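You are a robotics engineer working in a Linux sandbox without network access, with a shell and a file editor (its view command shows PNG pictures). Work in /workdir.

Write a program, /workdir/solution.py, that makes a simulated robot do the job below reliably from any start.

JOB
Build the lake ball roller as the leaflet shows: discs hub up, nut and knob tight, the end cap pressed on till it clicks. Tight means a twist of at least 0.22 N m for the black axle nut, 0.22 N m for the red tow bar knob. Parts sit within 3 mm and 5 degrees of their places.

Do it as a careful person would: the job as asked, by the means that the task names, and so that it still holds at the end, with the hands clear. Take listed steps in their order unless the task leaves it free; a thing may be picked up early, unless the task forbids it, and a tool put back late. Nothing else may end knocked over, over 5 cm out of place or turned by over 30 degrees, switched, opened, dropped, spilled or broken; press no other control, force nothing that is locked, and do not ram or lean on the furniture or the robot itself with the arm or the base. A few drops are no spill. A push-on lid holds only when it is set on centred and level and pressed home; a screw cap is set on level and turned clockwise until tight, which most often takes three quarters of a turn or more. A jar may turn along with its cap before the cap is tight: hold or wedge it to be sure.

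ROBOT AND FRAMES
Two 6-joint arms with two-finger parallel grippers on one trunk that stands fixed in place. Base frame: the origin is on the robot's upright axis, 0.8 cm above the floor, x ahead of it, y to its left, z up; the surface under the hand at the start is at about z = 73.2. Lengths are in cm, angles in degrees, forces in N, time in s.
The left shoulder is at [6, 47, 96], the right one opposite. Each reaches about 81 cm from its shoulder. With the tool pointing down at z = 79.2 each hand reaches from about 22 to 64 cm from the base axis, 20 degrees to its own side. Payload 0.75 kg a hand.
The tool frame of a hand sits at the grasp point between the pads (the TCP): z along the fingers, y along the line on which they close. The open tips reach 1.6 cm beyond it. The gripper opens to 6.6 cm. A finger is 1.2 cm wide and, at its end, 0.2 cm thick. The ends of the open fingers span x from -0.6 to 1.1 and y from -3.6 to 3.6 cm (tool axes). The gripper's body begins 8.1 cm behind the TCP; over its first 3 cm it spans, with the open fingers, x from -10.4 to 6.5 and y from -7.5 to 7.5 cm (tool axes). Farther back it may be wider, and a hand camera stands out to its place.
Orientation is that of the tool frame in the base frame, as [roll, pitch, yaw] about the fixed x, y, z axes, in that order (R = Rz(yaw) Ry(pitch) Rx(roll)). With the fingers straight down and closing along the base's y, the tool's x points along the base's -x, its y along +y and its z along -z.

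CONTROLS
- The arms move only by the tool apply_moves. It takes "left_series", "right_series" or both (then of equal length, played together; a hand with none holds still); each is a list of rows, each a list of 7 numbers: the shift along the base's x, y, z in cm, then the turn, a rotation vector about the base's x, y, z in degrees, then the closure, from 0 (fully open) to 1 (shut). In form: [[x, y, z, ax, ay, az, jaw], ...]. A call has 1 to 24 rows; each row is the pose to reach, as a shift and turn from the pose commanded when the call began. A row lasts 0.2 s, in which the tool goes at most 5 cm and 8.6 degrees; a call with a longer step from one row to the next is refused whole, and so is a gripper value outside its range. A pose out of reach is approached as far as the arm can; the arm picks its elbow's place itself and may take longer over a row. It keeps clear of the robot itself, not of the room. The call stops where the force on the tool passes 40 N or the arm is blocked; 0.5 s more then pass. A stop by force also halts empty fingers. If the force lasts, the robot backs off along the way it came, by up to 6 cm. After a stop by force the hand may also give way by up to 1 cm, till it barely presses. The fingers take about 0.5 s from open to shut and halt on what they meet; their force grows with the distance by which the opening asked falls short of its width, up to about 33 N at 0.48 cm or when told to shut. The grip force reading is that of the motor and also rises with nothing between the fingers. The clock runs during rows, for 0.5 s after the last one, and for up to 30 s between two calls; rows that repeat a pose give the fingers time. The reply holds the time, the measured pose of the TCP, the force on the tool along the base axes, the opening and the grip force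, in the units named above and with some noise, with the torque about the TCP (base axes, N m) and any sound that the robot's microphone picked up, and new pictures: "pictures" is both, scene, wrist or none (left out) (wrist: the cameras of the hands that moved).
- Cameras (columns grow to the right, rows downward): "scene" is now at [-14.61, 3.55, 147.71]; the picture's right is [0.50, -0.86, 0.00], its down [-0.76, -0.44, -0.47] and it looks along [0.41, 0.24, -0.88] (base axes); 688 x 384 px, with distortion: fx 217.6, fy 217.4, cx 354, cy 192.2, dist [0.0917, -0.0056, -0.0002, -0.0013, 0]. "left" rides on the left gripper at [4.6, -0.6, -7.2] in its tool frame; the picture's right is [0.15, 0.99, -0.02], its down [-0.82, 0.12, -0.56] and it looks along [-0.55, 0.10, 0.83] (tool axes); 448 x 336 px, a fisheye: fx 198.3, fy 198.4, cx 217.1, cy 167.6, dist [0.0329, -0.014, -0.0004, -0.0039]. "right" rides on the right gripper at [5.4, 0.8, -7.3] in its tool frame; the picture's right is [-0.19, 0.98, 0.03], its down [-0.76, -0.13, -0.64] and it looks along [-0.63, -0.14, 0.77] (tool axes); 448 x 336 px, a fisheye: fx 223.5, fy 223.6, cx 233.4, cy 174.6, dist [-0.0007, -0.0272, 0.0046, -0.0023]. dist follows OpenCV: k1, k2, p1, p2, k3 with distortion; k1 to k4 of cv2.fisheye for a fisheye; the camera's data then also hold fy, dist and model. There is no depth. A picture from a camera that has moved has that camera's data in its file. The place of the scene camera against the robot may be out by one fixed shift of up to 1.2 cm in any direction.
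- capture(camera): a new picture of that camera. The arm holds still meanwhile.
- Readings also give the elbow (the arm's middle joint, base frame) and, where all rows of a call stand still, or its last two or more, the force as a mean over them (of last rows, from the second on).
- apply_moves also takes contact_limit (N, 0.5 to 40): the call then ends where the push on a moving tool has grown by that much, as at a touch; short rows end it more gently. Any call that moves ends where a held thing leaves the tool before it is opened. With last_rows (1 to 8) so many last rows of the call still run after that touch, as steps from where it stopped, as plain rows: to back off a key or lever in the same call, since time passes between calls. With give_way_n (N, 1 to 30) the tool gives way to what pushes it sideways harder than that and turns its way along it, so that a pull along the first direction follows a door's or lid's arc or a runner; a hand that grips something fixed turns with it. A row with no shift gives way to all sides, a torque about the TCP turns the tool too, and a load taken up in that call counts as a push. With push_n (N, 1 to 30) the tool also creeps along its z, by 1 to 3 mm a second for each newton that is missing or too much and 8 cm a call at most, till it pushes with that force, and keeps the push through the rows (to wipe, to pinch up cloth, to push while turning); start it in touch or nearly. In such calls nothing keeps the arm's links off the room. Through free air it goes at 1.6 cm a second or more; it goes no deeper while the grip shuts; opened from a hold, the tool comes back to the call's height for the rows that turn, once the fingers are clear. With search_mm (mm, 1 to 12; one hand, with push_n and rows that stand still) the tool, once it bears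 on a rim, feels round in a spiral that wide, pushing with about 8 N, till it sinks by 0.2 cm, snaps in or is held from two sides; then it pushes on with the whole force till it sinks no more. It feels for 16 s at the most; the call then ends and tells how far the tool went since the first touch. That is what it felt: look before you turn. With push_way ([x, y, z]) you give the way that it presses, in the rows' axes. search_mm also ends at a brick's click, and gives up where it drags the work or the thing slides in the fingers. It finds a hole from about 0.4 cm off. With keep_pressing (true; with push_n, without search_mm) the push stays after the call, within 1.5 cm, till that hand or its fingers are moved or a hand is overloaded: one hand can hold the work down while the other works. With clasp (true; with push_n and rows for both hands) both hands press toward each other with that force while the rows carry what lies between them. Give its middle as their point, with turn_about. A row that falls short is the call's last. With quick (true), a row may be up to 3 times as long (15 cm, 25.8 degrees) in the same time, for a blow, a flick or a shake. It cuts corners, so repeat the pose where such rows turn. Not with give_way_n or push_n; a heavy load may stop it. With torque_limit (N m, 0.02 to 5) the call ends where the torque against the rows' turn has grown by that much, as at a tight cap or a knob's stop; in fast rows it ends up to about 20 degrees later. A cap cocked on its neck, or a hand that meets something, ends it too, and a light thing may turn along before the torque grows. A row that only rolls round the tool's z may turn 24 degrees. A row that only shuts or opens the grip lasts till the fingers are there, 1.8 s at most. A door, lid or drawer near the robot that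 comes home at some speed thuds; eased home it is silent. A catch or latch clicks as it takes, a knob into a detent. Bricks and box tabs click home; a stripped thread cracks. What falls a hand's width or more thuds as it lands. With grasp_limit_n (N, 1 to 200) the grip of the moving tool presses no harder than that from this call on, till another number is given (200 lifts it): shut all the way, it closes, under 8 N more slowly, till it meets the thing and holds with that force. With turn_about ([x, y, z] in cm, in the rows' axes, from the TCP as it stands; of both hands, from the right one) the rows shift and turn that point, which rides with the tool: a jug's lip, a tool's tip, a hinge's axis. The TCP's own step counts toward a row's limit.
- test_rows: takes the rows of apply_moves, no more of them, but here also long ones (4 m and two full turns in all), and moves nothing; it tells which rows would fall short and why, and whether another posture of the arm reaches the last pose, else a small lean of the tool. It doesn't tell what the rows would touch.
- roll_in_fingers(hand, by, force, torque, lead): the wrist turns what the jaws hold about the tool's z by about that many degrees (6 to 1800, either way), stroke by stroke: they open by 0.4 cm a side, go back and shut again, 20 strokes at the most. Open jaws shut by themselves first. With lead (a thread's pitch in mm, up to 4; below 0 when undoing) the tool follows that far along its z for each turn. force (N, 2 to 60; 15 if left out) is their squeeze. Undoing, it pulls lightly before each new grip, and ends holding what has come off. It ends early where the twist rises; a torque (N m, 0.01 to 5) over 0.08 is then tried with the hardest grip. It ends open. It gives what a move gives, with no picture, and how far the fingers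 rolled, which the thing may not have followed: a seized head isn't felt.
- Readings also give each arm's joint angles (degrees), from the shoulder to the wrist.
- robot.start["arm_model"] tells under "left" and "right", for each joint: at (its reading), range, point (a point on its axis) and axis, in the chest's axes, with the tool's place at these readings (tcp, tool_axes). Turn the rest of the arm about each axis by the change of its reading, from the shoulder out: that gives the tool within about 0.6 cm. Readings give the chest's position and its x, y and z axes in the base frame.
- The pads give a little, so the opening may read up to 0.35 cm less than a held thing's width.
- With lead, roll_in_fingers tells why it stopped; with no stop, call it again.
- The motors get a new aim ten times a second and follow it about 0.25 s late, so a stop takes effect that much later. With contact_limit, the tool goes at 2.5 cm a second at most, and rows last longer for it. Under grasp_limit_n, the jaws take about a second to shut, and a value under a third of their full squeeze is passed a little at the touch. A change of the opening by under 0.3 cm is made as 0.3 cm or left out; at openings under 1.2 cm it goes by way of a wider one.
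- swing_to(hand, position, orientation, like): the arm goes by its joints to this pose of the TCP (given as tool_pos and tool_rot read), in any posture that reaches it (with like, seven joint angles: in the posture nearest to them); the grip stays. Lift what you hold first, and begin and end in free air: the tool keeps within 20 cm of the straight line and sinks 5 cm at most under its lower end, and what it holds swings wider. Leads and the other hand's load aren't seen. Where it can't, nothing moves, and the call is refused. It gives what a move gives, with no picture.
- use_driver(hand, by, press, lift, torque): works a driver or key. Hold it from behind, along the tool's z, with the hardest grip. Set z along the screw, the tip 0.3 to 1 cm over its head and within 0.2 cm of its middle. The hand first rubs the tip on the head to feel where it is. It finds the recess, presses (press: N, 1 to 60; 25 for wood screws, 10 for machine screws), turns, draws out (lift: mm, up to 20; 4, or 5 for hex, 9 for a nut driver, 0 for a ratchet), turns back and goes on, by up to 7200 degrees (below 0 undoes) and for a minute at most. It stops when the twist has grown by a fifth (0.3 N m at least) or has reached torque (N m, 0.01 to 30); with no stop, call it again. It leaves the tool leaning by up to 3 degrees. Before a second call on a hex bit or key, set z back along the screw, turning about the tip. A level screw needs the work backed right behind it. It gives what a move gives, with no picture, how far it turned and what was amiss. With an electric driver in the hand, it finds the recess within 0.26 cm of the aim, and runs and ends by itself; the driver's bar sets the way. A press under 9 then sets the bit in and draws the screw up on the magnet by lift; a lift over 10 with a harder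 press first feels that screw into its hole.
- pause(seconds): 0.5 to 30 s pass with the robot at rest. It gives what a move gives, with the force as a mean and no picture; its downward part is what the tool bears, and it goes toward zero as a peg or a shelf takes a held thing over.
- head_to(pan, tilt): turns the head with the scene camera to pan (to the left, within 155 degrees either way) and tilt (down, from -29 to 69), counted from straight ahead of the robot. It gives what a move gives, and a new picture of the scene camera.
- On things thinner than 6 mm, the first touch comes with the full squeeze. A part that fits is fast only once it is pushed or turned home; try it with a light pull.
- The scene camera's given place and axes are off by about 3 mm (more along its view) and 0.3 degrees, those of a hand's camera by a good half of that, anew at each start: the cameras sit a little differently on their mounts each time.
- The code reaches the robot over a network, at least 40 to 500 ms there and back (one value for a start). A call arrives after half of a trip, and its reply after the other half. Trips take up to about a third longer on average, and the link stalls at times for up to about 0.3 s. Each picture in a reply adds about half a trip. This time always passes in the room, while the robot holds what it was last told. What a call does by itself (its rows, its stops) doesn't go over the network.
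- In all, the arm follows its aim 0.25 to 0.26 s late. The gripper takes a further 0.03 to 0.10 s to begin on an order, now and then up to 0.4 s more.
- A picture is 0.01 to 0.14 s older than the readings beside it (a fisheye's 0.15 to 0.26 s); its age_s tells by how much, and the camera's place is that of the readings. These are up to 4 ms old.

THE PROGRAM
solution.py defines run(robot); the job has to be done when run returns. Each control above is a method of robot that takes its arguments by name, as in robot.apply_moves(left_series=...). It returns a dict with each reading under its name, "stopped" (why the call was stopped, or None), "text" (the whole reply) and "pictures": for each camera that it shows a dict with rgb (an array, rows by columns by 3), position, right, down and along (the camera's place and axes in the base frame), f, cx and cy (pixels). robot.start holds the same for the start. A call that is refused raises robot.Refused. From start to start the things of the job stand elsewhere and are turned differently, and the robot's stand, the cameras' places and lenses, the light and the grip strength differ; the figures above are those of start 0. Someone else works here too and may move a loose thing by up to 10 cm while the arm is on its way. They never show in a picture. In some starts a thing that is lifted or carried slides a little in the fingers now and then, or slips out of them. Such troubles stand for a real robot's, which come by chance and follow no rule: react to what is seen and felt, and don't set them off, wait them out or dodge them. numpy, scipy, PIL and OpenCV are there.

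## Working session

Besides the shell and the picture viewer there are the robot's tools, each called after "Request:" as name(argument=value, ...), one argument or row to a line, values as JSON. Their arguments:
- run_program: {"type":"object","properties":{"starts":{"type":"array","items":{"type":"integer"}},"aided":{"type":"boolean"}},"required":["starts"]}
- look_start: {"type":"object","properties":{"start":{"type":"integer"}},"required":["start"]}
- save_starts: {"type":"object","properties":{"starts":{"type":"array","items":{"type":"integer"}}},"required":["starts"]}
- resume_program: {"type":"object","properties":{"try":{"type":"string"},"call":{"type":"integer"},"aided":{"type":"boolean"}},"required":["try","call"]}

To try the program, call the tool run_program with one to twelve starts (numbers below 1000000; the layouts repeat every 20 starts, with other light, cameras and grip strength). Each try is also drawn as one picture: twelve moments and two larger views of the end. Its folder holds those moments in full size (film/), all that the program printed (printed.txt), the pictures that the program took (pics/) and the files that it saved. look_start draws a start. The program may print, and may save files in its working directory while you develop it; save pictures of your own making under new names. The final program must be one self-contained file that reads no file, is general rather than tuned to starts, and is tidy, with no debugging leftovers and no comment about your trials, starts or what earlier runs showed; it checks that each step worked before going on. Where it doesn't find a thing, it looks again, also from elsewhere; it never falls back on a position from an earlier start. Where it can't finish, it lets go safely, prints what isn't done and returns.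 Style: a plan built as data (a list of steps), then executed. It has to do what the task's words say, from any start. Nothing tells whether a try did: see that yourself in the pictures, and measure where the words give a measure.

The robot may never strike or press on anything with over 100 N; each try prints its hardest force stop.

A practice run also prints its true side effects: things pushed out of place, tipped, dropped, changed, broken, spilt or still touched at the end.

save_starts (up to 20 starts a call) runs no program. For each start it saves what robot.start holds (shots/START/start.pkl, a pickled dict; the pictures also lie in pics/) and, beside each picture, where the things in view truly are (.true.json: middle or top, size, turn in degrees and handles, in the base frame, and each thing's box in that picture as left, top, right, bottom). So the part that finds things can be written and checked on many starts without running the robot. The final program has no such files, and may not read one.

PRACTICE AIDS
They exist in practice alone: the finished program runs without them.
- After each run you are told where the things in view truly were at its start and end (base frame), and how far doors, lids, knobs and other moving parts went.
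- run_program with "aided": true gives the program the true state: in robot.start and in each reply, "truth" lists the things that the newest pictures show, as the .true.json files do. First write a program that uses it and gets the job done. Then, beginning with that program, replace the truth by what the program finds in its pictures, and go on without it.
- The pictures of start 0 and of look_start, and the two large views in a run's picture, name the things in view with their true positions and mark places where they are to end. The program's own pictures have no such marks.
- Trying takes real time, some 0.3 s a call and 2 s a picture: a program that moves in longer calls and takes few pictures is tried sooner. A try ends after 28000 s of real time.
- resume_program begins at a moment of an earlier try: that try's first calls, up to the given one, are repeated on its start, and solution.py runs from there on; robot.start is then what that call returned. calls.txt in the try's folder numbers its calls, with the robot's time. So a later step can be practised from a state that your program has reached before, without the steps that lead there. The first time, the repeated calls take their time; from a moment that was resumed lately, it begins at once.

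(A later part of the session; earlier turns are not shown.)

```bash
cd /workdir && wc -l src/*.py && ls runs | tail -30
```

```text
  161 src/a_geometry.py
  360 src/b_vision.py
  177 src/c_map.py
  117 src/d_plan.py
  206 src/e_hand.py
  431 src/f_bench.py
  282 src/f_job.py
   33 src/g_plan.py
 1767 total
013_start0
014_start0
015_start0
016_start0
017_start0
018_start0
019_start0
020_start41
020_start42
020_start43
020_start44
020_start45
020_start46
020_start47
020_start48
020_start49
020_start50
021_start50
022_start43
022_start45
022_start51
022_start52
022_start53
022_start54
022_start55
022_start56
022_start57
022_start58
022_start59
022_start60
```

```bash
cd /workdir && cat src/a_geometry.py src/b_vision.py
```

```text
from dataclasses import dataclass, field
from typing import Callable

import cv2
import numpy as np
from scipy.ndimage import map_coordinates
from scipy.sparse.csgraph import dijkstra
from scipy.spatial.transform import Rotation

# ---------------------------------------------------------------------------------------------
# Geometry (cm and degrees; a pose is a 4 x 4 matrix)
# ---------------------------------------------------------------------------------------------

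UP = np.array([0.0, 0.0, 1.0])
DEG = np.pi / 180


def rot_y(angle):
    c, s = np.cos(angle * DEG), np.sin(angle * DEG)
    return np.array([[c, 0, s], [0, 1, 0], [-s, 0, c]])


def rot_z(angle):
    c, s = np.cos(angle * DEG), np.sin(angle * DEG)
    return np.array([[c, -s, 0], [s, c, 0], [0, 0, 1]])


def rot(vector):
    return cv2.Rodrigues(np.asarray(vector, float) * DEG)[0]


def rot_vector(matrix):
    return Rotation.from_matrix(matrix).as_rotvec(degrees=True)


def pose_of(position, axes=np.eye(3)):
    pose = np.eye(4)
    pose[:3, :3], pose[:3, 3] = axes, position
    return pose


def shifted(pose, shift):
    return pose_of(pose[:3, 3] + shift, pose[:3, :3])


def turned(pose, vector, about):
    turn = rot(vector)
    return pose_of(about - turn @ about, turn) @ pose


def carry(pose, points):
    return np.asarray(points, float) @ pose[:3, :3].T + pose[:3, 3]


def unit(vectors):
    return vectors / (np.linalg.norm(vectors, axis=-1, keepdims=True) + 1e-12)


def wrap(angle, period=360):
    return (angle + period / 2) % period - period / 2


def heading(vector):
    return np.arctan2(vector[1], vector[0]) / DEG


def gap(a, b):
    """Distance in plan view."""
    return float(np.hypot(a[0] - b[0], a[1] - b[1]))


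def leaning(azimuth, lean):
    """Tool axes with the fingers leaning from straight down toward an azimuth, camera on top."""
    return rot_z(azimuth) @ rot_y(180 - lean) @ rot_z(180)


def ring(radius, z, count=36):
    angles = np.arange(count) * 2 * np.pi / count
    return np.c_[radius * np.cos(angles), radius * np.sin(angles), np.full(count, float(z))]


def block(length, width, *heights):
    return np.array([[x * length / 2, y * width / 2, z] for z in heights for x in (-1, 1) for y in (-1, 1)])


class Arm:
    """Kinematics of one arm, as its motors read it and as the cameras show it to be."""

    UPPER, FORE, TOOL, KINK = 30.594, 30.0, 20.0, 11.2
    LOW = np.array([-170, -95, 26, -168, 14, -170])
    HIGH = np.array([170, 69, 165, 168, 122, 170])
    # Spread of the unknown errors: joint offsets, sag per N m, tool shift and turn, base shift and turn.
    SPREAD = np.r_[[1.2] * 6, 0.4, 0.5, 1.0, 1.0, [0.35] * 3, 1.5, 1.5, 3.0, [0.5] * 3, [0.3] * 3]

    def __init__(self, name, shoulder):
        self.name, self.shoulder = name, np.asarray(shoulder, float)
        self.sense = -np.sign(self.shoulder[1])
        self.error = np.zeros(len(self.SPREAD))

    def chain(self, q):
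        """Elbow, wrist, tool pose and joint axes at the joint angles q."""
        base = rot_z(self.sense * q[0])
        fore = base @ rot_y(q[1] + q[2])
        roll = fore @ rot_z(self.sense * q[3])
        tool = roll @ rot_y(q[4]) @ rot_z(self.sense * q[5])
        elbow = self.shoulder + base @ rot_y(q[1] + self.KINK)[:, 2] * self.UPPER
        wrist = elbow + fore[:, 2] * self.FORE
        axes = np.array([self.sense * UP, base[:, 1], base[:, 1], self.sense * fore[:, 2], roll[:, 1],
                         self.sense * tool[:, 2]])
        return elbow, wrist, pose_of(wrist + tool[:, 2] * self.TOOL, tool), axes

    def read_pose(self, q):
        return self.chain(q)[2]

    def read_joints(self, pose):
        """Joint angles that read as this pose; the arm is stretched where it is out of reach."""
        way = pose[:3, 3] - pose[:3, 2] * self.TOOL - self.shoulder
        bend = np.arccos(np.clip((way @ way - self.UPPER ** 2 - self.FORE ** 2) / (2 * self.UPPER * self.FORE), -1, 1))
        upper = np.arctan2(np.hypot(*way[:2]), way[2]) \
            - np.arctan2(self.FORE * np.sin(bend), self.UPPER + self.FORE * np.cos(bend))
        m = (rot_z(heading(way)) @ rot_y((upper + bend) / DEG)).T @ pose[:3, :3]
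        return np.array([self.sense * heading(way), upper / DEG - self.KINK, bend / DEG + self.KINK,
                         self.sense * heading(m[:, 2]), np.arccos(np.clip(m[2, 2], -1, 1)) / DEG,
                         self.sense * heading([-m[2, 0], m[2, 1]])])

    def levers(self, q):
        """Jacobian of the tool (cm and degrees a degree) and the weight's torque on each joint (N m)."""
        elbow, wrist, tool, axes = self.chain(q)
        joints = np.array([self.shoulder, self.shoulder, elbow, wrist, wrist, wrist])
        masses = np.array([(self.shoulder + elbow) / 2, (elbow + wrist) / 2, wrist + tool[:3, :3] @ [-0.8, 0, 7]])
        borne = np.array([[.8, .8, .9], [.8, .8, .9], [0, .8, .9], [0, 0, .9], [0, 0, .9], [0, 0, .9]])
        arms = borne @ masses - borne.sum(1)[:, None] * joints
        torque = 0.0981 * (arms[:, 0] * axes[:, 1] - arms[:, 1] * axes[:, 0])
        return np.vstack([np.cross(axes, tool[:3, 3] - joints).T * DEG, axes.T]), torque

    def true_pose(self, q, torque=None):
        e = self.error
        torque = self.levers(q)[1] if torque is None else torque
        tool = self.read_pose(q + e[:6] + np.r_[0, e[6:10], 0] * torque) @ pose_of(e[10:13], rot(e[13:16]))
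        turn = rot(e[19:])
        return pose_of(self.shoulder + e[16:19] - turn @ self.shoulder, turn) @ tool

    def sensitivity(self, q):
        """How the true pose shifts and turns with each of the errors."""
        jacobian, torque = self.levers(q)
        tool, none, eye = self.read_pose(q), np.zeros((3, 3)), np.eye(3)
        swing = np.cross(eye, tool[:3, 3] - self.shoulder).T * DEG
        return np.hstack([jacobian, (jacobian * torque)[:, 1:5],
                          np.block([[tool[:3, :3], none, eye, swing], [none, tool[:3, :3], none, eye]])])

    def joints(self, pose, spare=0.0):
        """Joint readings at which the tool truly has this pose, or None where it cannot."""
        aim = pose
        for _ in range(3):
            q = self.read_joints(aim)
            if q[2] < self.KINK + 1:
                return None
            aim = aim @ np.linalg.inv(self.true_pose(q)) @ pose
        q = self.read_joints(aim)
        return q if np.all((q > self.LOW + spare) & (q < self.HIGH - spare)) else None


# ---------------------------------------------------------------------------------------------
# Vision: outlines of known shapes are fitted to the pictures
# ---------------------------------------------------------------------------------------------

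@dataclass(frozen=True, eq=False)
class Kind:
    """A kind of thing, standing upright with the middle of its foot at the origin."""
    name: str
    colour: str
    count: int
    radius: float
    height: float
    body: np.ndarray            # corners of the convex piece that shows in its colour
    face: tuple = ()            # contours that show from close above
    span: float = 0.0           # width at which the fingers take it
    grip: float = 0.0           # height of the fingertips on it
    period: float = 0.0         # turn that brings it onto itself, where it is not round
    rest: float = 0.0           # height of the stand that it starts on

    @property
    def middle(self):
        return np.array([0, 0, self.body[:, 2].mean()])


def drum(radius, *heights):
    return np.vstack([ring(radius, z) for z in heights])


def washer(outer, inner, z):
    return ring(outer, z, 48), ring(inner, z, 32)


def star(z):
    """Six rounded lobes, one of them along y."""
    lobes = 1.42 + 0.33 * np.sin(np.arange(72) * np.pi / 12) ** 2
    return ring(1, z, 72) * np.c_[lobes, lobes, np.ones(72)]


ROD_SPAN = 9.3
DISC = dict(radius=5.5, height=1.7, body=drum(5.5, 0.05, 0.4), face=washer(1.6, 0.65, 1.7), span=3.2, grip=0.6)
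STAR = dict(radius=1.75, height=2.1, body=np.vstack([star(0.9), star(1.9)]), span=3.25, grip=0.7, period=60)
BAR_FACE = (*(ring(0.45, 0.8, 24) + [x, 0, 0] for x in (-ROD_SPAN / 2, ROD_SPAN / 2)),
            np.vstack([np.linspace(a, b, 12)[1:-1] for a, b in block(15.2, 4, 0.8)[[[0, 1], [1, 3], [3, 2], [2, 0]]]]))

ORANGE = Kind('orange disc', 'warm', 2, **DISC)
GREEN = Kind('green disc', 'green', 3, **DISC)
BUSH = Kind('white bush', 'white', 2, 1.4, 1.2, drum(1.4, 1.2), washer(1.4, 0.63, 1.2), 2.8, 0.2)
SPACER = Kind('black spacer', 'black', 4, 1.2, 2.6, drum(1.17, 0, 2.6), washer(1.2, 0.68, 2.6), 2.4, 0.7)
BOBBIN = Kind('yellow bobbin', 'yellow', 1, 1.7, 2.4, drum(1.7, 0, 2.4), washer(1.7, 0.65, 2.4), 3.4, 0.2)
SLEEVE = Kind('grey sleeve', 'grey', 2, 1.0, 9.55, drum(0.97, 0.1, 9.45), washer(1.0, 0.68, 9.55), 2.0, 6.0, rest=1.0)
BAR = Kind('side bar', 'white', 1, 7.9, 0.8, block(15.2, 4, 0.8), BAR_FACE, 4.0, 0.05, period=180, rest=1.5)
NUT = Kind('black axle nut', 'black', 1, face=(star(2.0), ring(0.35, 2.1, 20)), **STAR)
KNOB = Kind('red tow bar knob', 'warm', 1, face=(star(2.0),), **STAR)
CAP = Kind('blue end cap', 'blue', 1, 0.8, 1.5, drum(0.8, 0, 1.3), (ring(0.8, 1.2), ring(0.5, 1.5, 24)), 1.6, 0.3)
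CLAMP = Kind('clamp', 'blue', 2, 2.2, 1.6, block(3.7, 2.7, 0, 1.43), period=180)
PARTS = (ORANGE, GREEN, BUSH, SPACER, BOBBIN, SLEEVE, BAR, NUT, KNOB, CAP)
KINDS = (*PARTS, CLAMP)


@dataclass
class Sighting:
    kind: Kind
    pose: np.ndarray
    scale: float                # apparent size over the known one
    support: float              # share of the outline that lies on an edge
    pixel: np.ndarray
    rim: np.ndarray = None      # its outline in the picture
    quality: float = 0.0


class View:
    """One picture: its lens, its place and its colours."""

    def __init__(self, picture, arm=None, q=None):
        self.rgb = np.asarray(picture['rgb'])
        self.size = np.array(self.rgb.shape[1::-1])
        self.focal = np.array([picture['f'], picture['fy']])
        self.centre = np.array([picture['cx'], picture['cy']])
        self.dist, self.fisheye = np.array(picture['dist'], float), picture['model'] == 'fisheye'
        axes = np.array([picture['right'], picture['down'], picture['along']], float).T
        self.given = self.pose = pose_of(picture['position'], Rotation.from_matrix(axes).as_matrix())
        self.arm, self.q = arm, q
        self.sightings, self.colours = [], {}
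        self.image = self.wood = self.wood_rgb = self.dark = None
        if arm:
            self.mount = np.linalg.inv(arm.read_pose(q)) @ self.given
            self.torque, self.sensitivity = arm.levers(q)[1], arm.sensitivity(q)
            self.pose = arm.true_pose(q) @ self.mount

    @property
    def eye(self):
        return self.pose[:3, 3]

    @property
    def tool(self):
        return self.pose @ np.linalg.inv(self.mount)

    def project(self, points):
        c, k = (np.asarray(points, float) - self.eye) @ self.pose[:3, :3], self.dist
        if self.fisheye:
            r = np.hypot(c[..., :1], c[..., 1:2]) + 1e-12
            t = np.minimum(np.arctan2(r, c[..., 2:]), 1.5)
            flat = c[..., :2] / r * t * np.polyval([*k[3::-1], 1], t * t)
        else:
            n = c[..., :2] / np.maximum(c[..., 2:], 1e-3)
            r2 = np.minimum((n * n).sum(-1, keepdims=True), 5)
            flat = n * (1 + r2 * (k[0] + r2 * (k[1] + r2 * k[4])) + 2 * n @ k[3:1:-1, None]) + r2 * k[3:1:-1]
        return flat * self.focal + self.centre

    def rays(self, pixels):
        pixels = np.asarray(pixels, float)
        flat = (pixels.reshape(-1, 2) - self.centre) / self.focal
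        if self.fisheye:
            r = np.linalg.norm(flat, axis=1, keepdims=True)
            t = np.minimum(r, 1.5)
            for _ in range(8):
                t = np.minimum(r / np.polyval([*self.dist[3::-1], 1], t * t), 1.5)
            ways = np.c_[unit(flat) * np.sin(t), np.cos(t)]
        else:
            flat = cv2.undistortPointsIter(flat[:, None], np.eye(3), self.dist, None, None, (3, 40, 1e-8))
            ways = unit(np.c_[flat[:, 0], np.ones(len(flat))])
        return (ways @ self.pose[:3, :3].T).reshape(*pixels.shape[:-1], 3)

    def on_level(self, pixels, z):
        ways = self.rays(pixels)
        return self.eye + ways * ((z - self.eye[2]) / np.minimum(ways[..., 2:], -1e-3))

    def inside(self, pixels, border=2):
        return np.all((pixels >= border) & (pixels <= self.size - 1 - border), axis=-1)

    def sample(self, image, pixels):
        at = [pixels[..., 1], pixels[..., 0]]
        if image.ndim == 2:
            return map_coordinates(image.astype('f4'), at, order=1, mode='nearest')
        return np.stack([map_coordinates(image[..., i], at, order=1, mode='nearest') for i in range(3)], -1)

    def sort_colours(self, table):
        """Sorts the pixels by colour, measured against that of the table's wood."""
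        self.image = cv2.GaussianBlur(self.rgb.astype('f4'), (0, 0), 0.6)
        logs = np.log(cv2.GaussianBlur(self.rgb.astype('f4'), (0, 0), 0.8) + 12)
        tone = np.dstack([logs[..., 0] - logs[..., 1], logs[..., 2] - logs[..., 1], logs @ np.float32([.3, .6, .1])])
        spots = self.project(np.stack(np.meshgrid(np.arange(24, 70.), np.arange(-35, 70.), [table]), -1).reshape(-1, 3))
        tones = self.sample(tone, spots[self.inside(spots)])
        tones = tones[(tones[:, 0] - tones[:, 1] > 0.15) & (abs(tones[:, 0] - 0.2) < 0.3) & (tones[:, 2] > 4.2)]
        wood = np.median(tones, 0) if len(tones) > 20 else np.array([0.2, -0.3, 5.0])
        red, blue, light = np.moveaxis(tone, 2, 0)
        redder, bluer, lighter = np.moveaxis(tone - wood, 2, 0)
        paler = (bluer - redder) / (wood[0] - wood[1])
        self.wood = (abs(redder) < 0.14) & (abs(bluer) < 0.25) & (lighter > -0.9) & (paler < 0.45)
        share = self.wood.astype('f4')
        lighter = lighter - cv2.blur(share * lighter.astype('f4'), (61, 61)) / (cv2.blur(share, (61, 61)) + 0.05)
        self.wood &= lighter > -0.5
        self.dark = logs.max(2) < wood[2] - 0.6
        self.wood_rgb = np.median(self.image[self.wood], 0) if self.wood.any() else np.full(3, 128.0)
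        neutral = (blue - red < 0.3) & (red > -0.28)
        self.colours = {
            'green': [(red < -0.3) & (blue < 0.0) & (lighter > -1.2)],
            'blue': [(blue - red > level) & (blue > -0.15) & (lighter > -1.1) & (lighter < 0) for level in (0.15, 0.35)],
            'warm': [(redder > level) & (lighter > -1.1) for level in (0.14, 0.3)],
            'yellow': [(bluer < level) & (redder < 0.12) & (red > -0.2) & (lighter > -0.6) for level in (-0.12, -0.3, -0.6)],
            'black': [(lighter < level) & (red > -0.3) & (redder < 0.25) for level in (-0.35, -0.55, -0.85)],
            'white': [(paler > 0.5) & neutral & (lighter > level) for level in (-0.15, 0.12)],
            'grey': [(paler > level) & neutral & (lighter < 0.2) & (lighter > -1.0) for level in (0.35, 0.6)],
        }

    def outline(self, corners, step=2.5):
        """Points around the silhouette of a convex body, with their outward normals in the picture."""
        ways = corners - self.eye
        along = unit(ways.mean(0))
        across = unit(np.cross(along, self.pose[:3, 1]))
        flat = ways @ np.c_[across, np.cross(along, across)] / np.maximum(ways @ along, 0.1)[:, None]
        hull = corners[cv2.convexHull(flat.astype('f4') * 1000, returnPoints=False)[:, 0]]
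        hull = np.vstack([hull, hull[:1]])
        run = np.r_[0, np.cumsum(np.linalg.norm(np.diff(self.project(hull), axis=0), axis=1))]
        count = int(np.clip(run[-1] / step, 20, 90))
        marks = (np.arange(count) + 0.5) * run[-1] / count
        points, before, after = (np.stack([np.interp((marks + d) % run[-1], run, hull[:, i]) for i in range(3)], 1)
                                 for d in (0, -0.7, 0.7))
        normals = unit(self.project(after) - self.project(before))[:, ::-1] * [1, -1]
        outward = ((self.project(points) - self.project(corners.mean(0))) * normals).sum()
        return points, normals * np.sign(outward)

    def edges(self, pixels, normals, reach, colour=None):
        """Nearest strong edge along each normal: its offset and strength. Given a colour, only steps out of it."""
        steps = np.arange(-reach - 1, reach + 1.01, 0.25)
        lines = pixels[:, None] + steps[:, None] * normals[:, None]
        values = self.sample(self.image, lines)
        jumps = np.linalg.norm(values[:, 6:] - values[:, :-6], axis=2)
        if colour is not None:
            unlike = np.linalg.norm(values - colour, axis=2)
            jumps = np.where(unlike[:, 6:] > unlike[:, :-6], jumps, 0)
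        steps, rows = steps[3:-3], np.arange(len(pixels))
        peaks = np.pad((jumps[:, 1:-1] >= jumps[:, 2:]) & (jumps[:, 1:-1] > jumps[:, :-2]), ((0, 0), (1, 1)))
        best = np.clip((jumps * peaks * np.exp(-0.5 * (steps / reach) ** 2)).argmax(1), 1, len(steps) - 2)
        low, top, high = (jumps[rows, best + i] for i in (-1, 0, 1))
        offsets = steps[best] + 0.25 * np.clip((low - high) / (2 * (low - 2 * top + high) - 1e-9), -1, 1)
        return offsets, top * peaks[rows, best] * self.inside(pixels)

    def fit(self, kind, pose, colour, reaches=(3, 2, 1.5)):
        """Shifts, turns and scales a thing until its outline lies on the picture's edges."""
        pose, scale = pose.copy(), 1.0
        for reach in reaches:
            middle = carry(pose, kind.middle)
            points, normals = self.outline(middle + scale * (carry(pose, kind.body) - middle))
            pixels = self.project(points)
            offsets, strength = self.edges(pixels, normals, reach, colour)
            arms = points - middle
            moves = [np.eye(3)[0], np.eye(3)[1], arms, np.cross(UP, arms) * bool(kind.period)]
            slopes = np.stack([((self.project(points + 1e-3 * m) - pixels) * normals).sum(1) * 1e3 for m in moves], 1)
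            change = robust_fit(slopes, offsets, strength > 7, np.array([0.1, 0.1, 5, 3]))
            pose = pose_of(pose[:3, 3] + [*change[:2], 0], rot_z(change[3] / DEG) @ pose[:3, :3])
            scale *= 1 + change[2]
        tolerance = 0.6 + 0.02 * np.ptp(pixels, axis=0).min()
        sharp = strength > max(7, 0.12 * np.linalg.norm(self.wood_rgb - colour))
        support = np.mean(sharp & (abs(slopes @ change - offsets) < tolerance))
        return Sighting(kind, pose, scale, support, self.project(carry(pose, kind.middle)))

    def seek_face(self, face, pose, reach, rises=(0.0,), turns=(0.0,)):
        """Of the poses within reach of this one, that at which a face's contours lie best on edges."""
        slopes = [cv2.Sobel(np.sqrt(self.image), cv2.CV_32F, *order) for order in ((1, 0), (0, 1))]
        tensor = np.dstack([(slopes[i] * slopes[j]).sum(2) for i, j in ((0, 0), (0, 1), (1, 1))])
        best = -1, pose
        for start in (shifted(pose @ pose_of(0, rot_z(turn)), rise * pose[:3, 2]) for rise in rises for turn in turns):
            points, pixels, normals = self.trace(face, start)
            middle = points.mean(0)
            per_cm = np.stack([self.project(middle + 0.5 * way) - self.project(middle - 0.5 * way) for way in start[:3, :2].T])
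            count = int(reach * np.linalg.norm(per_cm, axis=1).max() / 1.3)
            shifts = np.mgrid[-count:count + 1, -count:count + 1].reshape(2, -1).T * reach / max(count, 1)
            shifts = shifts[np.hypot(*shifts.T) <= reach]
            at = np.clip(np.rint(pixels + (shifts @ per_cm)[:, None]).astype(int), 0, self.size - 1)
            local = tensor[at[..., 1], at[..., 0]]
            across = np.einsum('spk,pk->sp', local, np.c_[normals[:, 0] ** 2, 2 * normals.prod(1), normals[:, 1] ** 2])
            score = (np.tanh(np.sqrt(abs(across)) / 5) * (2 * across / (local[..., 0] + local[..., 2] + 0.3) - 1)).mean(1)
            if score.max() > best[0]:
                best = score.max(), shifted(start, start[:3, :2] @ shifts[score.argmax()])
        return best[1]

    def trace(self, face, pose):
        """Points of closed contours, their pixels and their normals in the picture."""
        points = carry(pose, np.vstack(face))
        along = np.vstack([np.roll(contour, -1, 0) - np.roll(contour, 1, 0) for contour in face]) @ pose[:3, :3].T
        pixels = self.project(points)
        return points, pixels, unit(self.project(points + 0.01 * along) - pixels)[:, ::-1] * [1, -1]

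    def fit_face(self, face, pose, rise=0.0, turn=0.0):
        """Fits contours to the edges; they may rise and turn by about so much. Gives the pose and its support."""
        moved = np.zeros(4)
        stiffness = np.array([0.1, 0.1, 2 / (rise ** 2 + 1e-6), 2 / ((turn * DEG) ** 2 + 1e-6)])
        for reach in (3, 2, 1.5, 1.5):
            points, pixels, normals = self.trace(face, pose)
            offsets, strength = self.edges(pixels, normals, reach)
            moves = [*pose[:3, :3].T, np.cross(pose[:3, 2], points - pose[:3, 3])]
            slopes = np.stack([((self.project(points + 1e-3 * m) - pixels) * normals).sum(1) * 1e3 for m in moves], 1)
            change = robust_fit(slopes, offsets + slopes @ moved, strength > 4, stiffness) - moved
            moved += change
            pose = pose @ pose_of(change[:3], rot_z(change[3] / DEG))
        return pose, np.mean((strength > 4) & (abs(slopes @ change - offsets) < 0.9))

    def inspect(self, kind, pose, reach):
        """Exact pose of a part that stands near this one, from its top face; None if it is not there."""
        turns = {60: range(-20, 31, 10), 180: range(-24, 25, 3)}.get(kind.period, (0,))
        pose, support = self.fit_face(kind.face, self.seek_face(kind.face, pose, reach, turns=turns), 0.1, 10 * bool(kind.period))
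        note('inspect', kind.name, pose[:3, 3], support)
        return pose if support > 0.58 else None

    def shows(self, kind, pose):
        """Whether a part's upper rim shows near this pose, with the part's colour inside it."""
        rim = kind.body[kind.body[:, 2] == kind.body[:, 2].max()]
        pose, support = self.fit_face([rim], self.seek_face([rim], pose, 0.5), 0.05)
        within = self.project(carry(pose, rim * [0.8, 0.8, 1]))
        masks = [self.dark] if kind.colour == 'black' else self.colours[kind.colour]
        share = max(self.sample(mask, within).mean() for mask in masks)
        note('shows', kind.name, support, float(share))
        return share > 0.5 and support > (0.68 if kind.radius > 5 else 0.35)

    def confirm(self, kind, pose, reach=3.0):
        """Fits a thing from a first guess; None unless shape, size and colour agree and it stands on wood."""
        rim = self.project(self.outline(carry(pose, kind.body))[0])
        if self.inside(rim).mean() < 0.6:
            return None
        within = inward(rim)
        owned = self.sample(self.colours[kind.colour][0], within) > 0.5
        if owned.mean() < 0.3:
            return None
        colour = np.median(self.sample(self.image, within[owned]), 0)
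        starts = [pose @ pose_of(0, rot_z(turn)) for turn in ((0, 20, 40) if kind.period == 60 else (0,))]
        sighting = max((self.fit(kind, start, colour, (reach, reach, 2, 1.5)) for start in starts), key=lambda s: s.support)
        points, normals = self.outline(carry(sighting.pose, kind.body))
        rim = self.project(points)
        span = np.sqrt(cv2.contourArea(rim.astype('f4')))
        if sighting.support < 0.6 or abs(np.log(sighting.scale)) > 0.07 + 1.2 / span:
            return None
        around = rim + normals * (2.5 + 0.04 * span)
        shares = np.array([[self.sample(mask, at).mean() for at in (inward(rim), around)] for mask in self.colours[kind.colour]])
        wood = self.sample(self.wood, around).mean()
        sighting.rim = rim.astype('f4')
        sighting.quality = sighting.support + np.mean(shares @ [0.5, -1]) + 0.5 * wood - 2 * abs(np.log(sighting.scale)) - 1
        stands_out = np.any((shares[:, 0] > 0.6) & (shares[:, 1] < 0.3))
        return sighting if stands_out and wood > 0.4 and sighting.quality > 0 else None

    def blobs(self, colour, least=6):
        for mask in self.colours[colour]:
            count, labels, stats, _ = cv2.connectedComponentsWithStats(mask.astype('u1'), connectivity=4)
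            for label, (left, top, width, height, area) in enumerate(stats):
                if label and area >= least:
                    yield np.argwhere(labels[top:top + height, left:left + width] == label)[:, ::-1] + [left, top]

    def guess(self, blob, body, level):
        """Pose of an upright body whose foot is at this level and which fills the blob, and its size in pixels."""
        middle = body.mean(0)
        foot = self.on_level(blob.mean(0), level + middle[2]) - middle
        if not (15 < foot[0] < 85 and -55 < foot[1] < 95) or gap(foot, self.eye) > 1.7 * (self.eye[2] - level):
            return None
        yaw = 90
        if np.ptp(body[:, 0]) > 2 * np.ptp(body[:, 1]):
            spots = self.on_level(blob[::1 + len(blob) // 300], level + middle[2])
            yaw = heading(np.linalg.eigh(np.cov(spots[:, :2].T))[1][:, 1])
        pose = pose_of(foot, rot_z(yaw))
        shape = cv2.moments(self.project(self.outline(carry(pose, body))[0]).astype('f4'))
        if not 0.3 * shape['m00'] < len(blob) < 2 * shape['m00']:
            return None
        centre = np.array([shape['m10'], shape['m01']]) / shape['m00']
        return shifted(pose, foot + middle - self.on_level(centre, level + middle[2])), np.sqrt(shape['m00'])

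    def find(self, kinds, table, expected=()):
        """Things of these kinds that stand upright on the table; expected ones are (kind, pose)."""
        found = list(filter(None, (self.confirm(kind, pose, 2.5) for kind, pose in expected)))
        clues = [(kind, kind.colour, kind.body) for kind in kinds]
        clues += [(SLEEVE, 'black', SLEEVE.face[1])] * (SLEEVE in kinds)
        blobs = {colour: list(self.blobs(colour)) for colour in {clue[1] for clue in clues}}
        for kind, colour, body in clues:
            for pose, span in filter(None, (self.guess(blob, body, table + kind.rest) for blob in blobs[colour])):
                if not any(s.kind is kind and gap(s.pose[:, 3], pose[:, 3]) < 0.5 * kind.radius and s.quality > 0.5 for s in found):
                    found += filter(None, [self.confirm(kind, pose, max(2.0, 0.12 * span))])
        kept = []
        for sighting in sorted(found, key=lambda s: -s.quality - 0.1 * np.log(cv2.contourArea(s.rim))):
            if not any(overlap(sighting, other) for other in kept):
                kept.append(sighting)
        return kept


def overlap(a, b):
    shared = cv2.intersectConvexConvex(cv2.convexHull(a.rim), cv2.convexHull(b.rim))[0]
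    return shared > 0.45 * min(cv2.contourArea(a.rim), cv2.contourArea(b.rim))


def inward(rim):
    return np.vstack([rim + (rim.mean(0) - rim) * share for share in (0.2, 0.35)])


def robust_fit(slopes, values, usable, stiffness, spread=0.5):
    """Least squares that gives little weight to outliers."""
    weights = usable * 1.0
    for share in (3, 2, 1, 1):
        weighted = slopes.T * weights
        result = np.linalg.solve(weighted @ slopes + np.diag(stiffness), weighted @ values)
        weights = usable / (1 + ((slopes @ result - values) / (spread * share)) ** 2)
    return result
```

```bash
cd /workdir && cat src/c_map.py src/d_plan.py
```

```text
# ---------------------------------------------------------------------------------------------
# The map: where things stand, adjusted together with the errors of the arms and cameras
# ---------------------------------------------------------------------------------------------

@dataclass(eq=False)
class Thing:
    kind: Kind
    place: np.ndarray           # x and y of its foot
    yaw: float
    rest: float                 # height of its foot over the table
    there: bool = True
    credit: float = 0.0         # summed quality of its sightings
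    misses: int = 0
    nearest: float = 1e3        # distance of the closest sighting
    missed: list = field(default_factory=list)      # azimuths from which it was not got hold of


CLAMP_SPAN = 23.3


class Map:
    SCENE_SPREAD = np.array([0.7, 0.7, 0.7, 0.3, 0.3, 0.3])
    VIEW_SPREAD = np.array([0.07, 0.07, 0.07, 0.15, 0.15, 0.15])
    TABLE = 74.0

    def __init__(self, arms):
        self.arms, self.views, self.things = arms, [], []
        self.table, self.scene_error = self.TABLE, np.zeros(6)

    def pose(self, thing):
        return pose_of([*thing.place, self.table + thing.rest], rot_z(thing.yaw))

    def middle(self, thing):
        return np.array([*thing.place, self.table + thing.rest + thing.kind.middle[2]])

    def place_view(self, view):
        if view.arm:
            view.pose = view.arm.true_pose(view.q, view.torque) @ view.mount
        else:
            view.pose = pose_of(view.given[:3, 3] + self.scene_error[:3], rot(self.scene_error[3:]) @ view.given[:3, :3])

    def present(self, kind):
        """The things of a kind that are believed to be on the table, the surest first."""
        things = [t for t in self.things if t.there and t.kind is kind]
        return sorted(things, key=lambda t: t.misses - t.credit)

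    def move(self, thing, pose):
        """Notes that a thing is known to stand elsewhere now."""
        thing.there = False
        self.things.append(Thing(thing.kind, pose[:2, 3], heading(pose[:, 0]), thing.rest, credit=3, nearest=10))

    def add(self, view, work=()):
        """Takes a picture into the map, but for what is seen within the blocks of the work."""
        self.place_view(view)
        view.sort_colours(self.table)
        settled = sum(v.arm is view.arm and len(v.sightings) > 3 for v in self.views) >= 3
        self.views.append(view)
        if view.arm and not settled:
            self.anchor(view)
        expected = [(t.kind, self.pose(t)) for t in self.things if t.there and self.faces(view, t)]
        sightings = [s for s in view.find(KINDS, self.table, expected) if not self.on_frame(s.kind, s.pose[:2, 3])]
        if work:
            sightings = [s for s in sightings if distances(np.linspace(carry(s.pose, s.kind.middle), view.eye, 60), work).min() > 0]
        shown = self.match(view, sightings, 1.2 if settled else 2.0, True)
        self.adjust()
        for thing, sighting in shown.items():
            thing.credit, thing.misses = thing.credit + sighting.quality, 0
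            distance = np.linalg.norm(self.middle(thing) - view.eye)
            if distance < 1.2 * thing.nearest:
                thing.yaw, thing.nearest = heading(sighting.pose[:, 0]), distance
        for thing in self.things:
            if thing.there and thing not in shown and self.faces(view, thing) and self.shows_bare(view, thing):
                thing.misses += 1
                thing.there = thing.misses < min(2, thing.credit)
            thing.there = thing.there and not self.on_frame(thing.kind, thing.place) and not self.doubles(thing)
        return shown

    def doubles(self, thing):
        """Whether a surer thing stands in the same place."""
        return any(t.there and t.credit > thing.credit and gap(t.place, thing.place) < 1.3 for t in self.things)

    def anchor(self, view):
        """Ties a picture from a barely known arm to the things that cannot be mistaken."""
        for kinds, gate in (((ORANGE, GREEN, KNOB, BOBBIN, BAR), 6.0), (KINDS, 2.5)):
            self.match(view, view.find(kinds, self.table), gate, False)
            self.adjust()

    def match(self, view, sightings, gate, extend):
        shown = {}
        for sighting in sorted(sightings, key=lambda s: -s.quality):
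            known = [t for t in self.present(sighting.kind) if t not in shown]
            thing = min(known, key=lambda t: gap(t.place, sighting.pose[:, 3]), default=None)
            if thing is None or gap(thing.place, sighting.pose[:, 3]) > gate:
                if not extend:
                    continue
                thing = Thing(sighting.kind, sighting.pose[:2, 3].copy(), heading(sighting.pose[:, 0]), sighting.kind.rest)
                self.things.append(thing)
            shown[thing] = sighting
        view.sightings = [[thing, sighting.pixel, 1.0] for thing, sighting in shown.items()]
        return shown

    def shows_bare(self, view, thing):
        """Whether the picture shows plain wood where the thing should be."""
        middle = self.middle(thing)
        pixels = view.project(middle + 0.6 * (carry(self.pose(thing), thing.kind.body) - middle))
        return view.inside(pixels).all() and view.sample(view.wood, pixels).mean() > 0.85

    def faces(self, view, thing):
        middle = self.middle(thing)
        return gap(middle, view.eye) < 1.5 * (view.eye[2] - self.table) and view.inside(view.project(middle))

    def frame(self):
        """Pose of the clamped frame, x pointing from the tow bar to the axle; None until it is found."""
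        clamps = self.present(CLAMP)
        pairs = [(a, b) for a in clamps for b in clamps if a.place[1] > b.place[1] and abs(gap(a.place, b.place) - CLAMP_SPAN) < 1.2]
        if not pairs:
            return None
        a, b = max(pairs, key=lambda pair: min(t.credit for t in pair))
        return pose_of([*(a.place + b.place) / 2, self.table], rot_z(heading(a.place - b.place)))

    def on_frame(self, kind, place):
        frame = self.frame()
        if frame is None or kind is CLAMP:
            return False
        along, across = (place - frame[:2, 3]) @ frame[:2, :2]
        return abs(along) < CLAMP_SPAN / 2 + 2 and abs(across) < 1.8

    def adjust(self, rounds=3):
        """Bundle adjustment of the arms' errors, the scene camera, the table's height and the things' places."""
        size = len(Arm.SPREAD)
        first = {arm: i * size for i, arm in enumerate(self.arms)}
        scene = len(self.arms) * size
        table = scene + 6
        column = {thing: table + 1 + 2 * i for i, thing in enumerate(self.things)}
        stiffness = np.r_[np.tile(Arm.SPREAD, len(self.arms)), self.SCENE_SPREAD, 1.0, [50.0] * (2 * len(column))] ** -2.0
        for _ in range(rounds):
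            state = np.r_[(*(arm.error for arm in self.arms), self.scene_error, self.table - self.TABLE, [0] * (2 * len(column)))]
            normal, pull = np.diag(stiffness), -stiffness * state
            for view in self.views:
                if not view.sightings:
                    continue
                points = np.array([self.middle(thing) for thing, _, _ in view.sightings])
                pixels = view.project(points)
                miss = (np.array([pixel for _, pixel, _ in view.sightings]) - pixels).ravel()
                slopes = np.stack([view.project(points + 1e-3 * way) - pixels for way in np.eye(3)], 2) * 1e3
                arms = points - (view.tool[:3, 3] if view.arm else view.eye)
                by_pose = np.concatenate([-slopes, np.cross(slopes, arms[:, None]) * DEG], 2).reshape(-1, 6)
                rows = np.zeros((len(miss), len(state)))
                if view.arm:
                    rows[:, first[view.arm]:first[view.arm] + size] = by_pose @ view.sensitivity
                else:
                    rows[:, scene:table] = by_pose
                rows[:, table] = slopes[:, :, 2].ravel()
                for i, (thing, _, _) in enumerate(view.sightings):
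                    rows[2 * i:2 * i + 2, column[thing]:column[thing] + 2] = slopes[i, :, :2]
                blur = 0.3 ** 2 + (0.04 * np.linalg.norm(slopes, axis=(1, 2))) ** 2
                noise = np.repeat(blur / [weight for _, _, weight in view.sightings], 2)
                trust = np.linalg.inv(np.diag(noise) + by_pose * self.VIEW_SPREAD ** 2 @ by_pose.T)
                normal += rows.T @ trust @ rows
                pull += rows.T @ trust @ miss
                view.last = rows, trust, miss, noise, blur
            change = np.linalg.solve(normal, pull)
            for arm in self.arms:
                arm.error += change[first[arm]:first[arm] + size]
            self.scene_error += change[scene:table]
            self.table += change[table]
            for thing, at in column.items():
                thing.place = thing.place + change[at:at + 2]
            for view in self.views:
                self.place_view(view)
                if view.sightings:
                    rows, trust, miss, noise, blur = view.last
                    left = (noise * (trust @ (miss - rows @ change))).reshape(-1, 2)
                    for entry, error in zip(view.sightings, (left ** 2).sum(1) / blur):
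                        entry[2] = 1 / (1 + error / 5)


# ---------------------------------------------------------------------------------------------
# Keeping clear: the hand and arm as points, the room as upright blocks
# ---------------------------------------------------------------------------------------------

def lattice(xs, ys, zs, step=1.6):
    axes = [np.linspace(a, b, 1 + int(np.ceil((b - a) / step))) for a, b in (xs, ys, zs)]
    points = np.stack(np.meshgrid(*axes), -1).reshape(-1, 3)
    return points[np.any((points == points.min(0)) | (points == points.max(0)), axis=1)]


EFFORT = np.array([0.9, 0.9, 0.65, 0.35, 0.4, 0.25])     # cm that a degree of each joint moves the hand
FINGER_TIP = np.array([-0.1, 0, 1.6])
HAND_BODY = np.vstack([lattice((-3.3, 3.6), (-7.7, 7.7), (-10.2, -7.7)),       # rail
                       lattice((-11.5, -3.3), (-2.6, 2.6), (-14, -9.6)),       # bracket
                       lattice((3.6, 7.2), (-2.8, 2.8), (-10.5, -7.2))])       # camera


def hand_points(width):
    """The hand's surface in its tool frame, fingers first."""
    sections = [(z, *(np.interp(-z, [-1.6, 4.8, 7.7], v) for v in ([-0.1, -2.7, -3.3], [1, 3.2, 3.6], [0.2, 2.8, 3.2])))
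                for z in (1.6, 0.6, -0.5, -1.8, -3.2, -4.8, -6.3)]
    fingers = [(x, side * (width / 2 + y), z) for z, back, front, thick in sections for side in (-1, 1)
               for x in (back, (back + front) / 2, front) for y in (0, thick)]
    return np.vstack([fingers, HAND_BODY])


def post(place, radius, top, yaw=0.0, length=0.0, width=0.0):
    """An upright block with rounded corners."""
    return [place[0], place[1], np.cos(yaw * DEG), np.sin(yaw * DEG), length / 2, width / 2, radius, top]


def distances(points, posts):
    """Distance of each point from the nearest block."""
    x, y, cos, sin, length, width, radius, top = np.asarray(posts).T
    dx, dy = points[:, :1] - x, points[:, 1:2] - y
    along, across = abs(dx * cos + dy * sin) - length, abs(dy * cos - dx * sin) - width
    flat = np.where((along > 0) & (across > 0), np.hypot(along, across), np.maximum(along, across)) - radius
    above = points[:, 2:] - top
    return np.where((flat > 0) & (above > 0), np.hypot(flat, above), np.maximum(flat, above)).min(1)


class Space:
    """The room as one arm finds it, with its fingers at some width and perhaps a load in them."""

    LINKS = np.r_[[4.5] * 8, 3.8, [2.6] * 4, 3.5, 4.3, 4.3, [3.7] * 6]      # radii from the upper arm to the hand

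    def __init__(self, arm, posts, table, width, load=()):
        self.arm, self.posts, self.table = arm, np.array(posts), table
        self.points = np.vstack([hand_points(width), np.reshape(load, (-1, 3))])
        self.may_touch = np.r_[:24, len(self.points) - len(load):len(self.points)]

    def clearance(self, q, reaching=False):
        """Room left at these joint angles. When reaching, the fingertips may be at the table and the hand near it."""
        tool = self.arm.true_pose(q)
        elbow, wrist = self.arm.chain(q + self.arm.error[:6])[:2]
        links = np.vstack([np.linspace((self.arm.shoulder + elbow) / 2, elbow, 6), np.linspace(elbow, wrist, 12),
                           carry(tool, np.outer([-19, -17, -15, -13], UP))])
        points = carry(tool, self.points)
        heights = points[:, 2] - self.table
        if reaching:
            heights = np.delete(heights, self.may_touch) * 3
        return min(heights.min(), distances(points, self.posts).min(), (distances(links, self.posts) - self.LINKS).min())

    def passable(self, a, b, least):
        steps = 2 + int(effort(a, b) / 1.8)
        order = sorted(np.linspace(0, 1, steps), key=lambda t: abs(t - 0.5) % 0.25)
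        return all(self.clearance(q) >= least(q) for q in (a + (b - a) * t for t in order))

    def detours(self, q):
        """Postures with the wrist drawn up and in from that of q."""
        wrist, tool = self.arm.chain(q)[1:3]
        out = wrist - self.arm.shoulder
        reach = np.hypot(*out[:2])
        for height in {max(wrist[2], z) for z in (wrist[2] + 6, wrist[2] + 14, 122, 130, 138)}:
            for radius in {reach, max(reach - 7, 22), max(reach - 15, 22), 26}:
                yield self.arm.read_joints(shifted(tool, [*out[:2] * (radius / reach - 1), height - wrist[2]]))

    def route(self, start, goal):
        """Corners of a short way between two postures that keeps clear; None if there is none."""
        ends = [(q, self.clearance(q) - 0.3) for q in (start, goal)]
        nodes, chance = [start, goal, *self.detours(start), *self.detours(goal)], np.random.default_rng(0)
        for margin, growth, extra in ((2.5, 0.06, 0), (2.0, 0.03, 80), (1.0, 0.01, 80), (0.5, 0.0, 160)):
            def least(q):
                return min(margin, *(room + growth * effort(q, end) for end, room in ends))

            spread = chance.uniform(2, 22, (extra, 1)) / EFFORT
            nodes += list(np.resize([start, goal], (extra, 6)) + spread * chance.normal(0, 0.5, (extra, 6)))
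            usable = nodes[:2] + [q for q in nodes[2:] if np.all((q > Arm.LOW) & (q < Arm.HIGH)) and self.clearance(q) >= least(q)]
            way = self.shortest(np.array(usable), least)
            if way:
                return way
        return None

    def shortest(self, nodes, least):
        """The cheapest chain of clear, straight moves from the first posture to the second."""
        cost, clear = np.linalg.norm((nodes[:, None] - nodes) * EFFORT, axis=2) + 4, set()
        while True:
            length, before = dijkstra(cost, indices=0, return_predecessors=True)
            if np.isinf(length[1]):
                return None
            way = [1]
            while way[0]:
                way.insert(0, before[way[0]])
            moves = list(zip(way, way[1:]))
            for a, b in moves[-1:] + moves[:-1]:
                if (a, b) not in clear and not self.passable(nodes[a], nodes[b], least):
                    cost[a, b] = cost[b, a] = np.inf
                    break
                clear.add((a, b))
            else:
                return list(nodes[way])


def effort(a, b):
    """About how far the hand's points go from one posture to another."""
    return float(np.linalg.norm((a - b) * EFFORT))
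```

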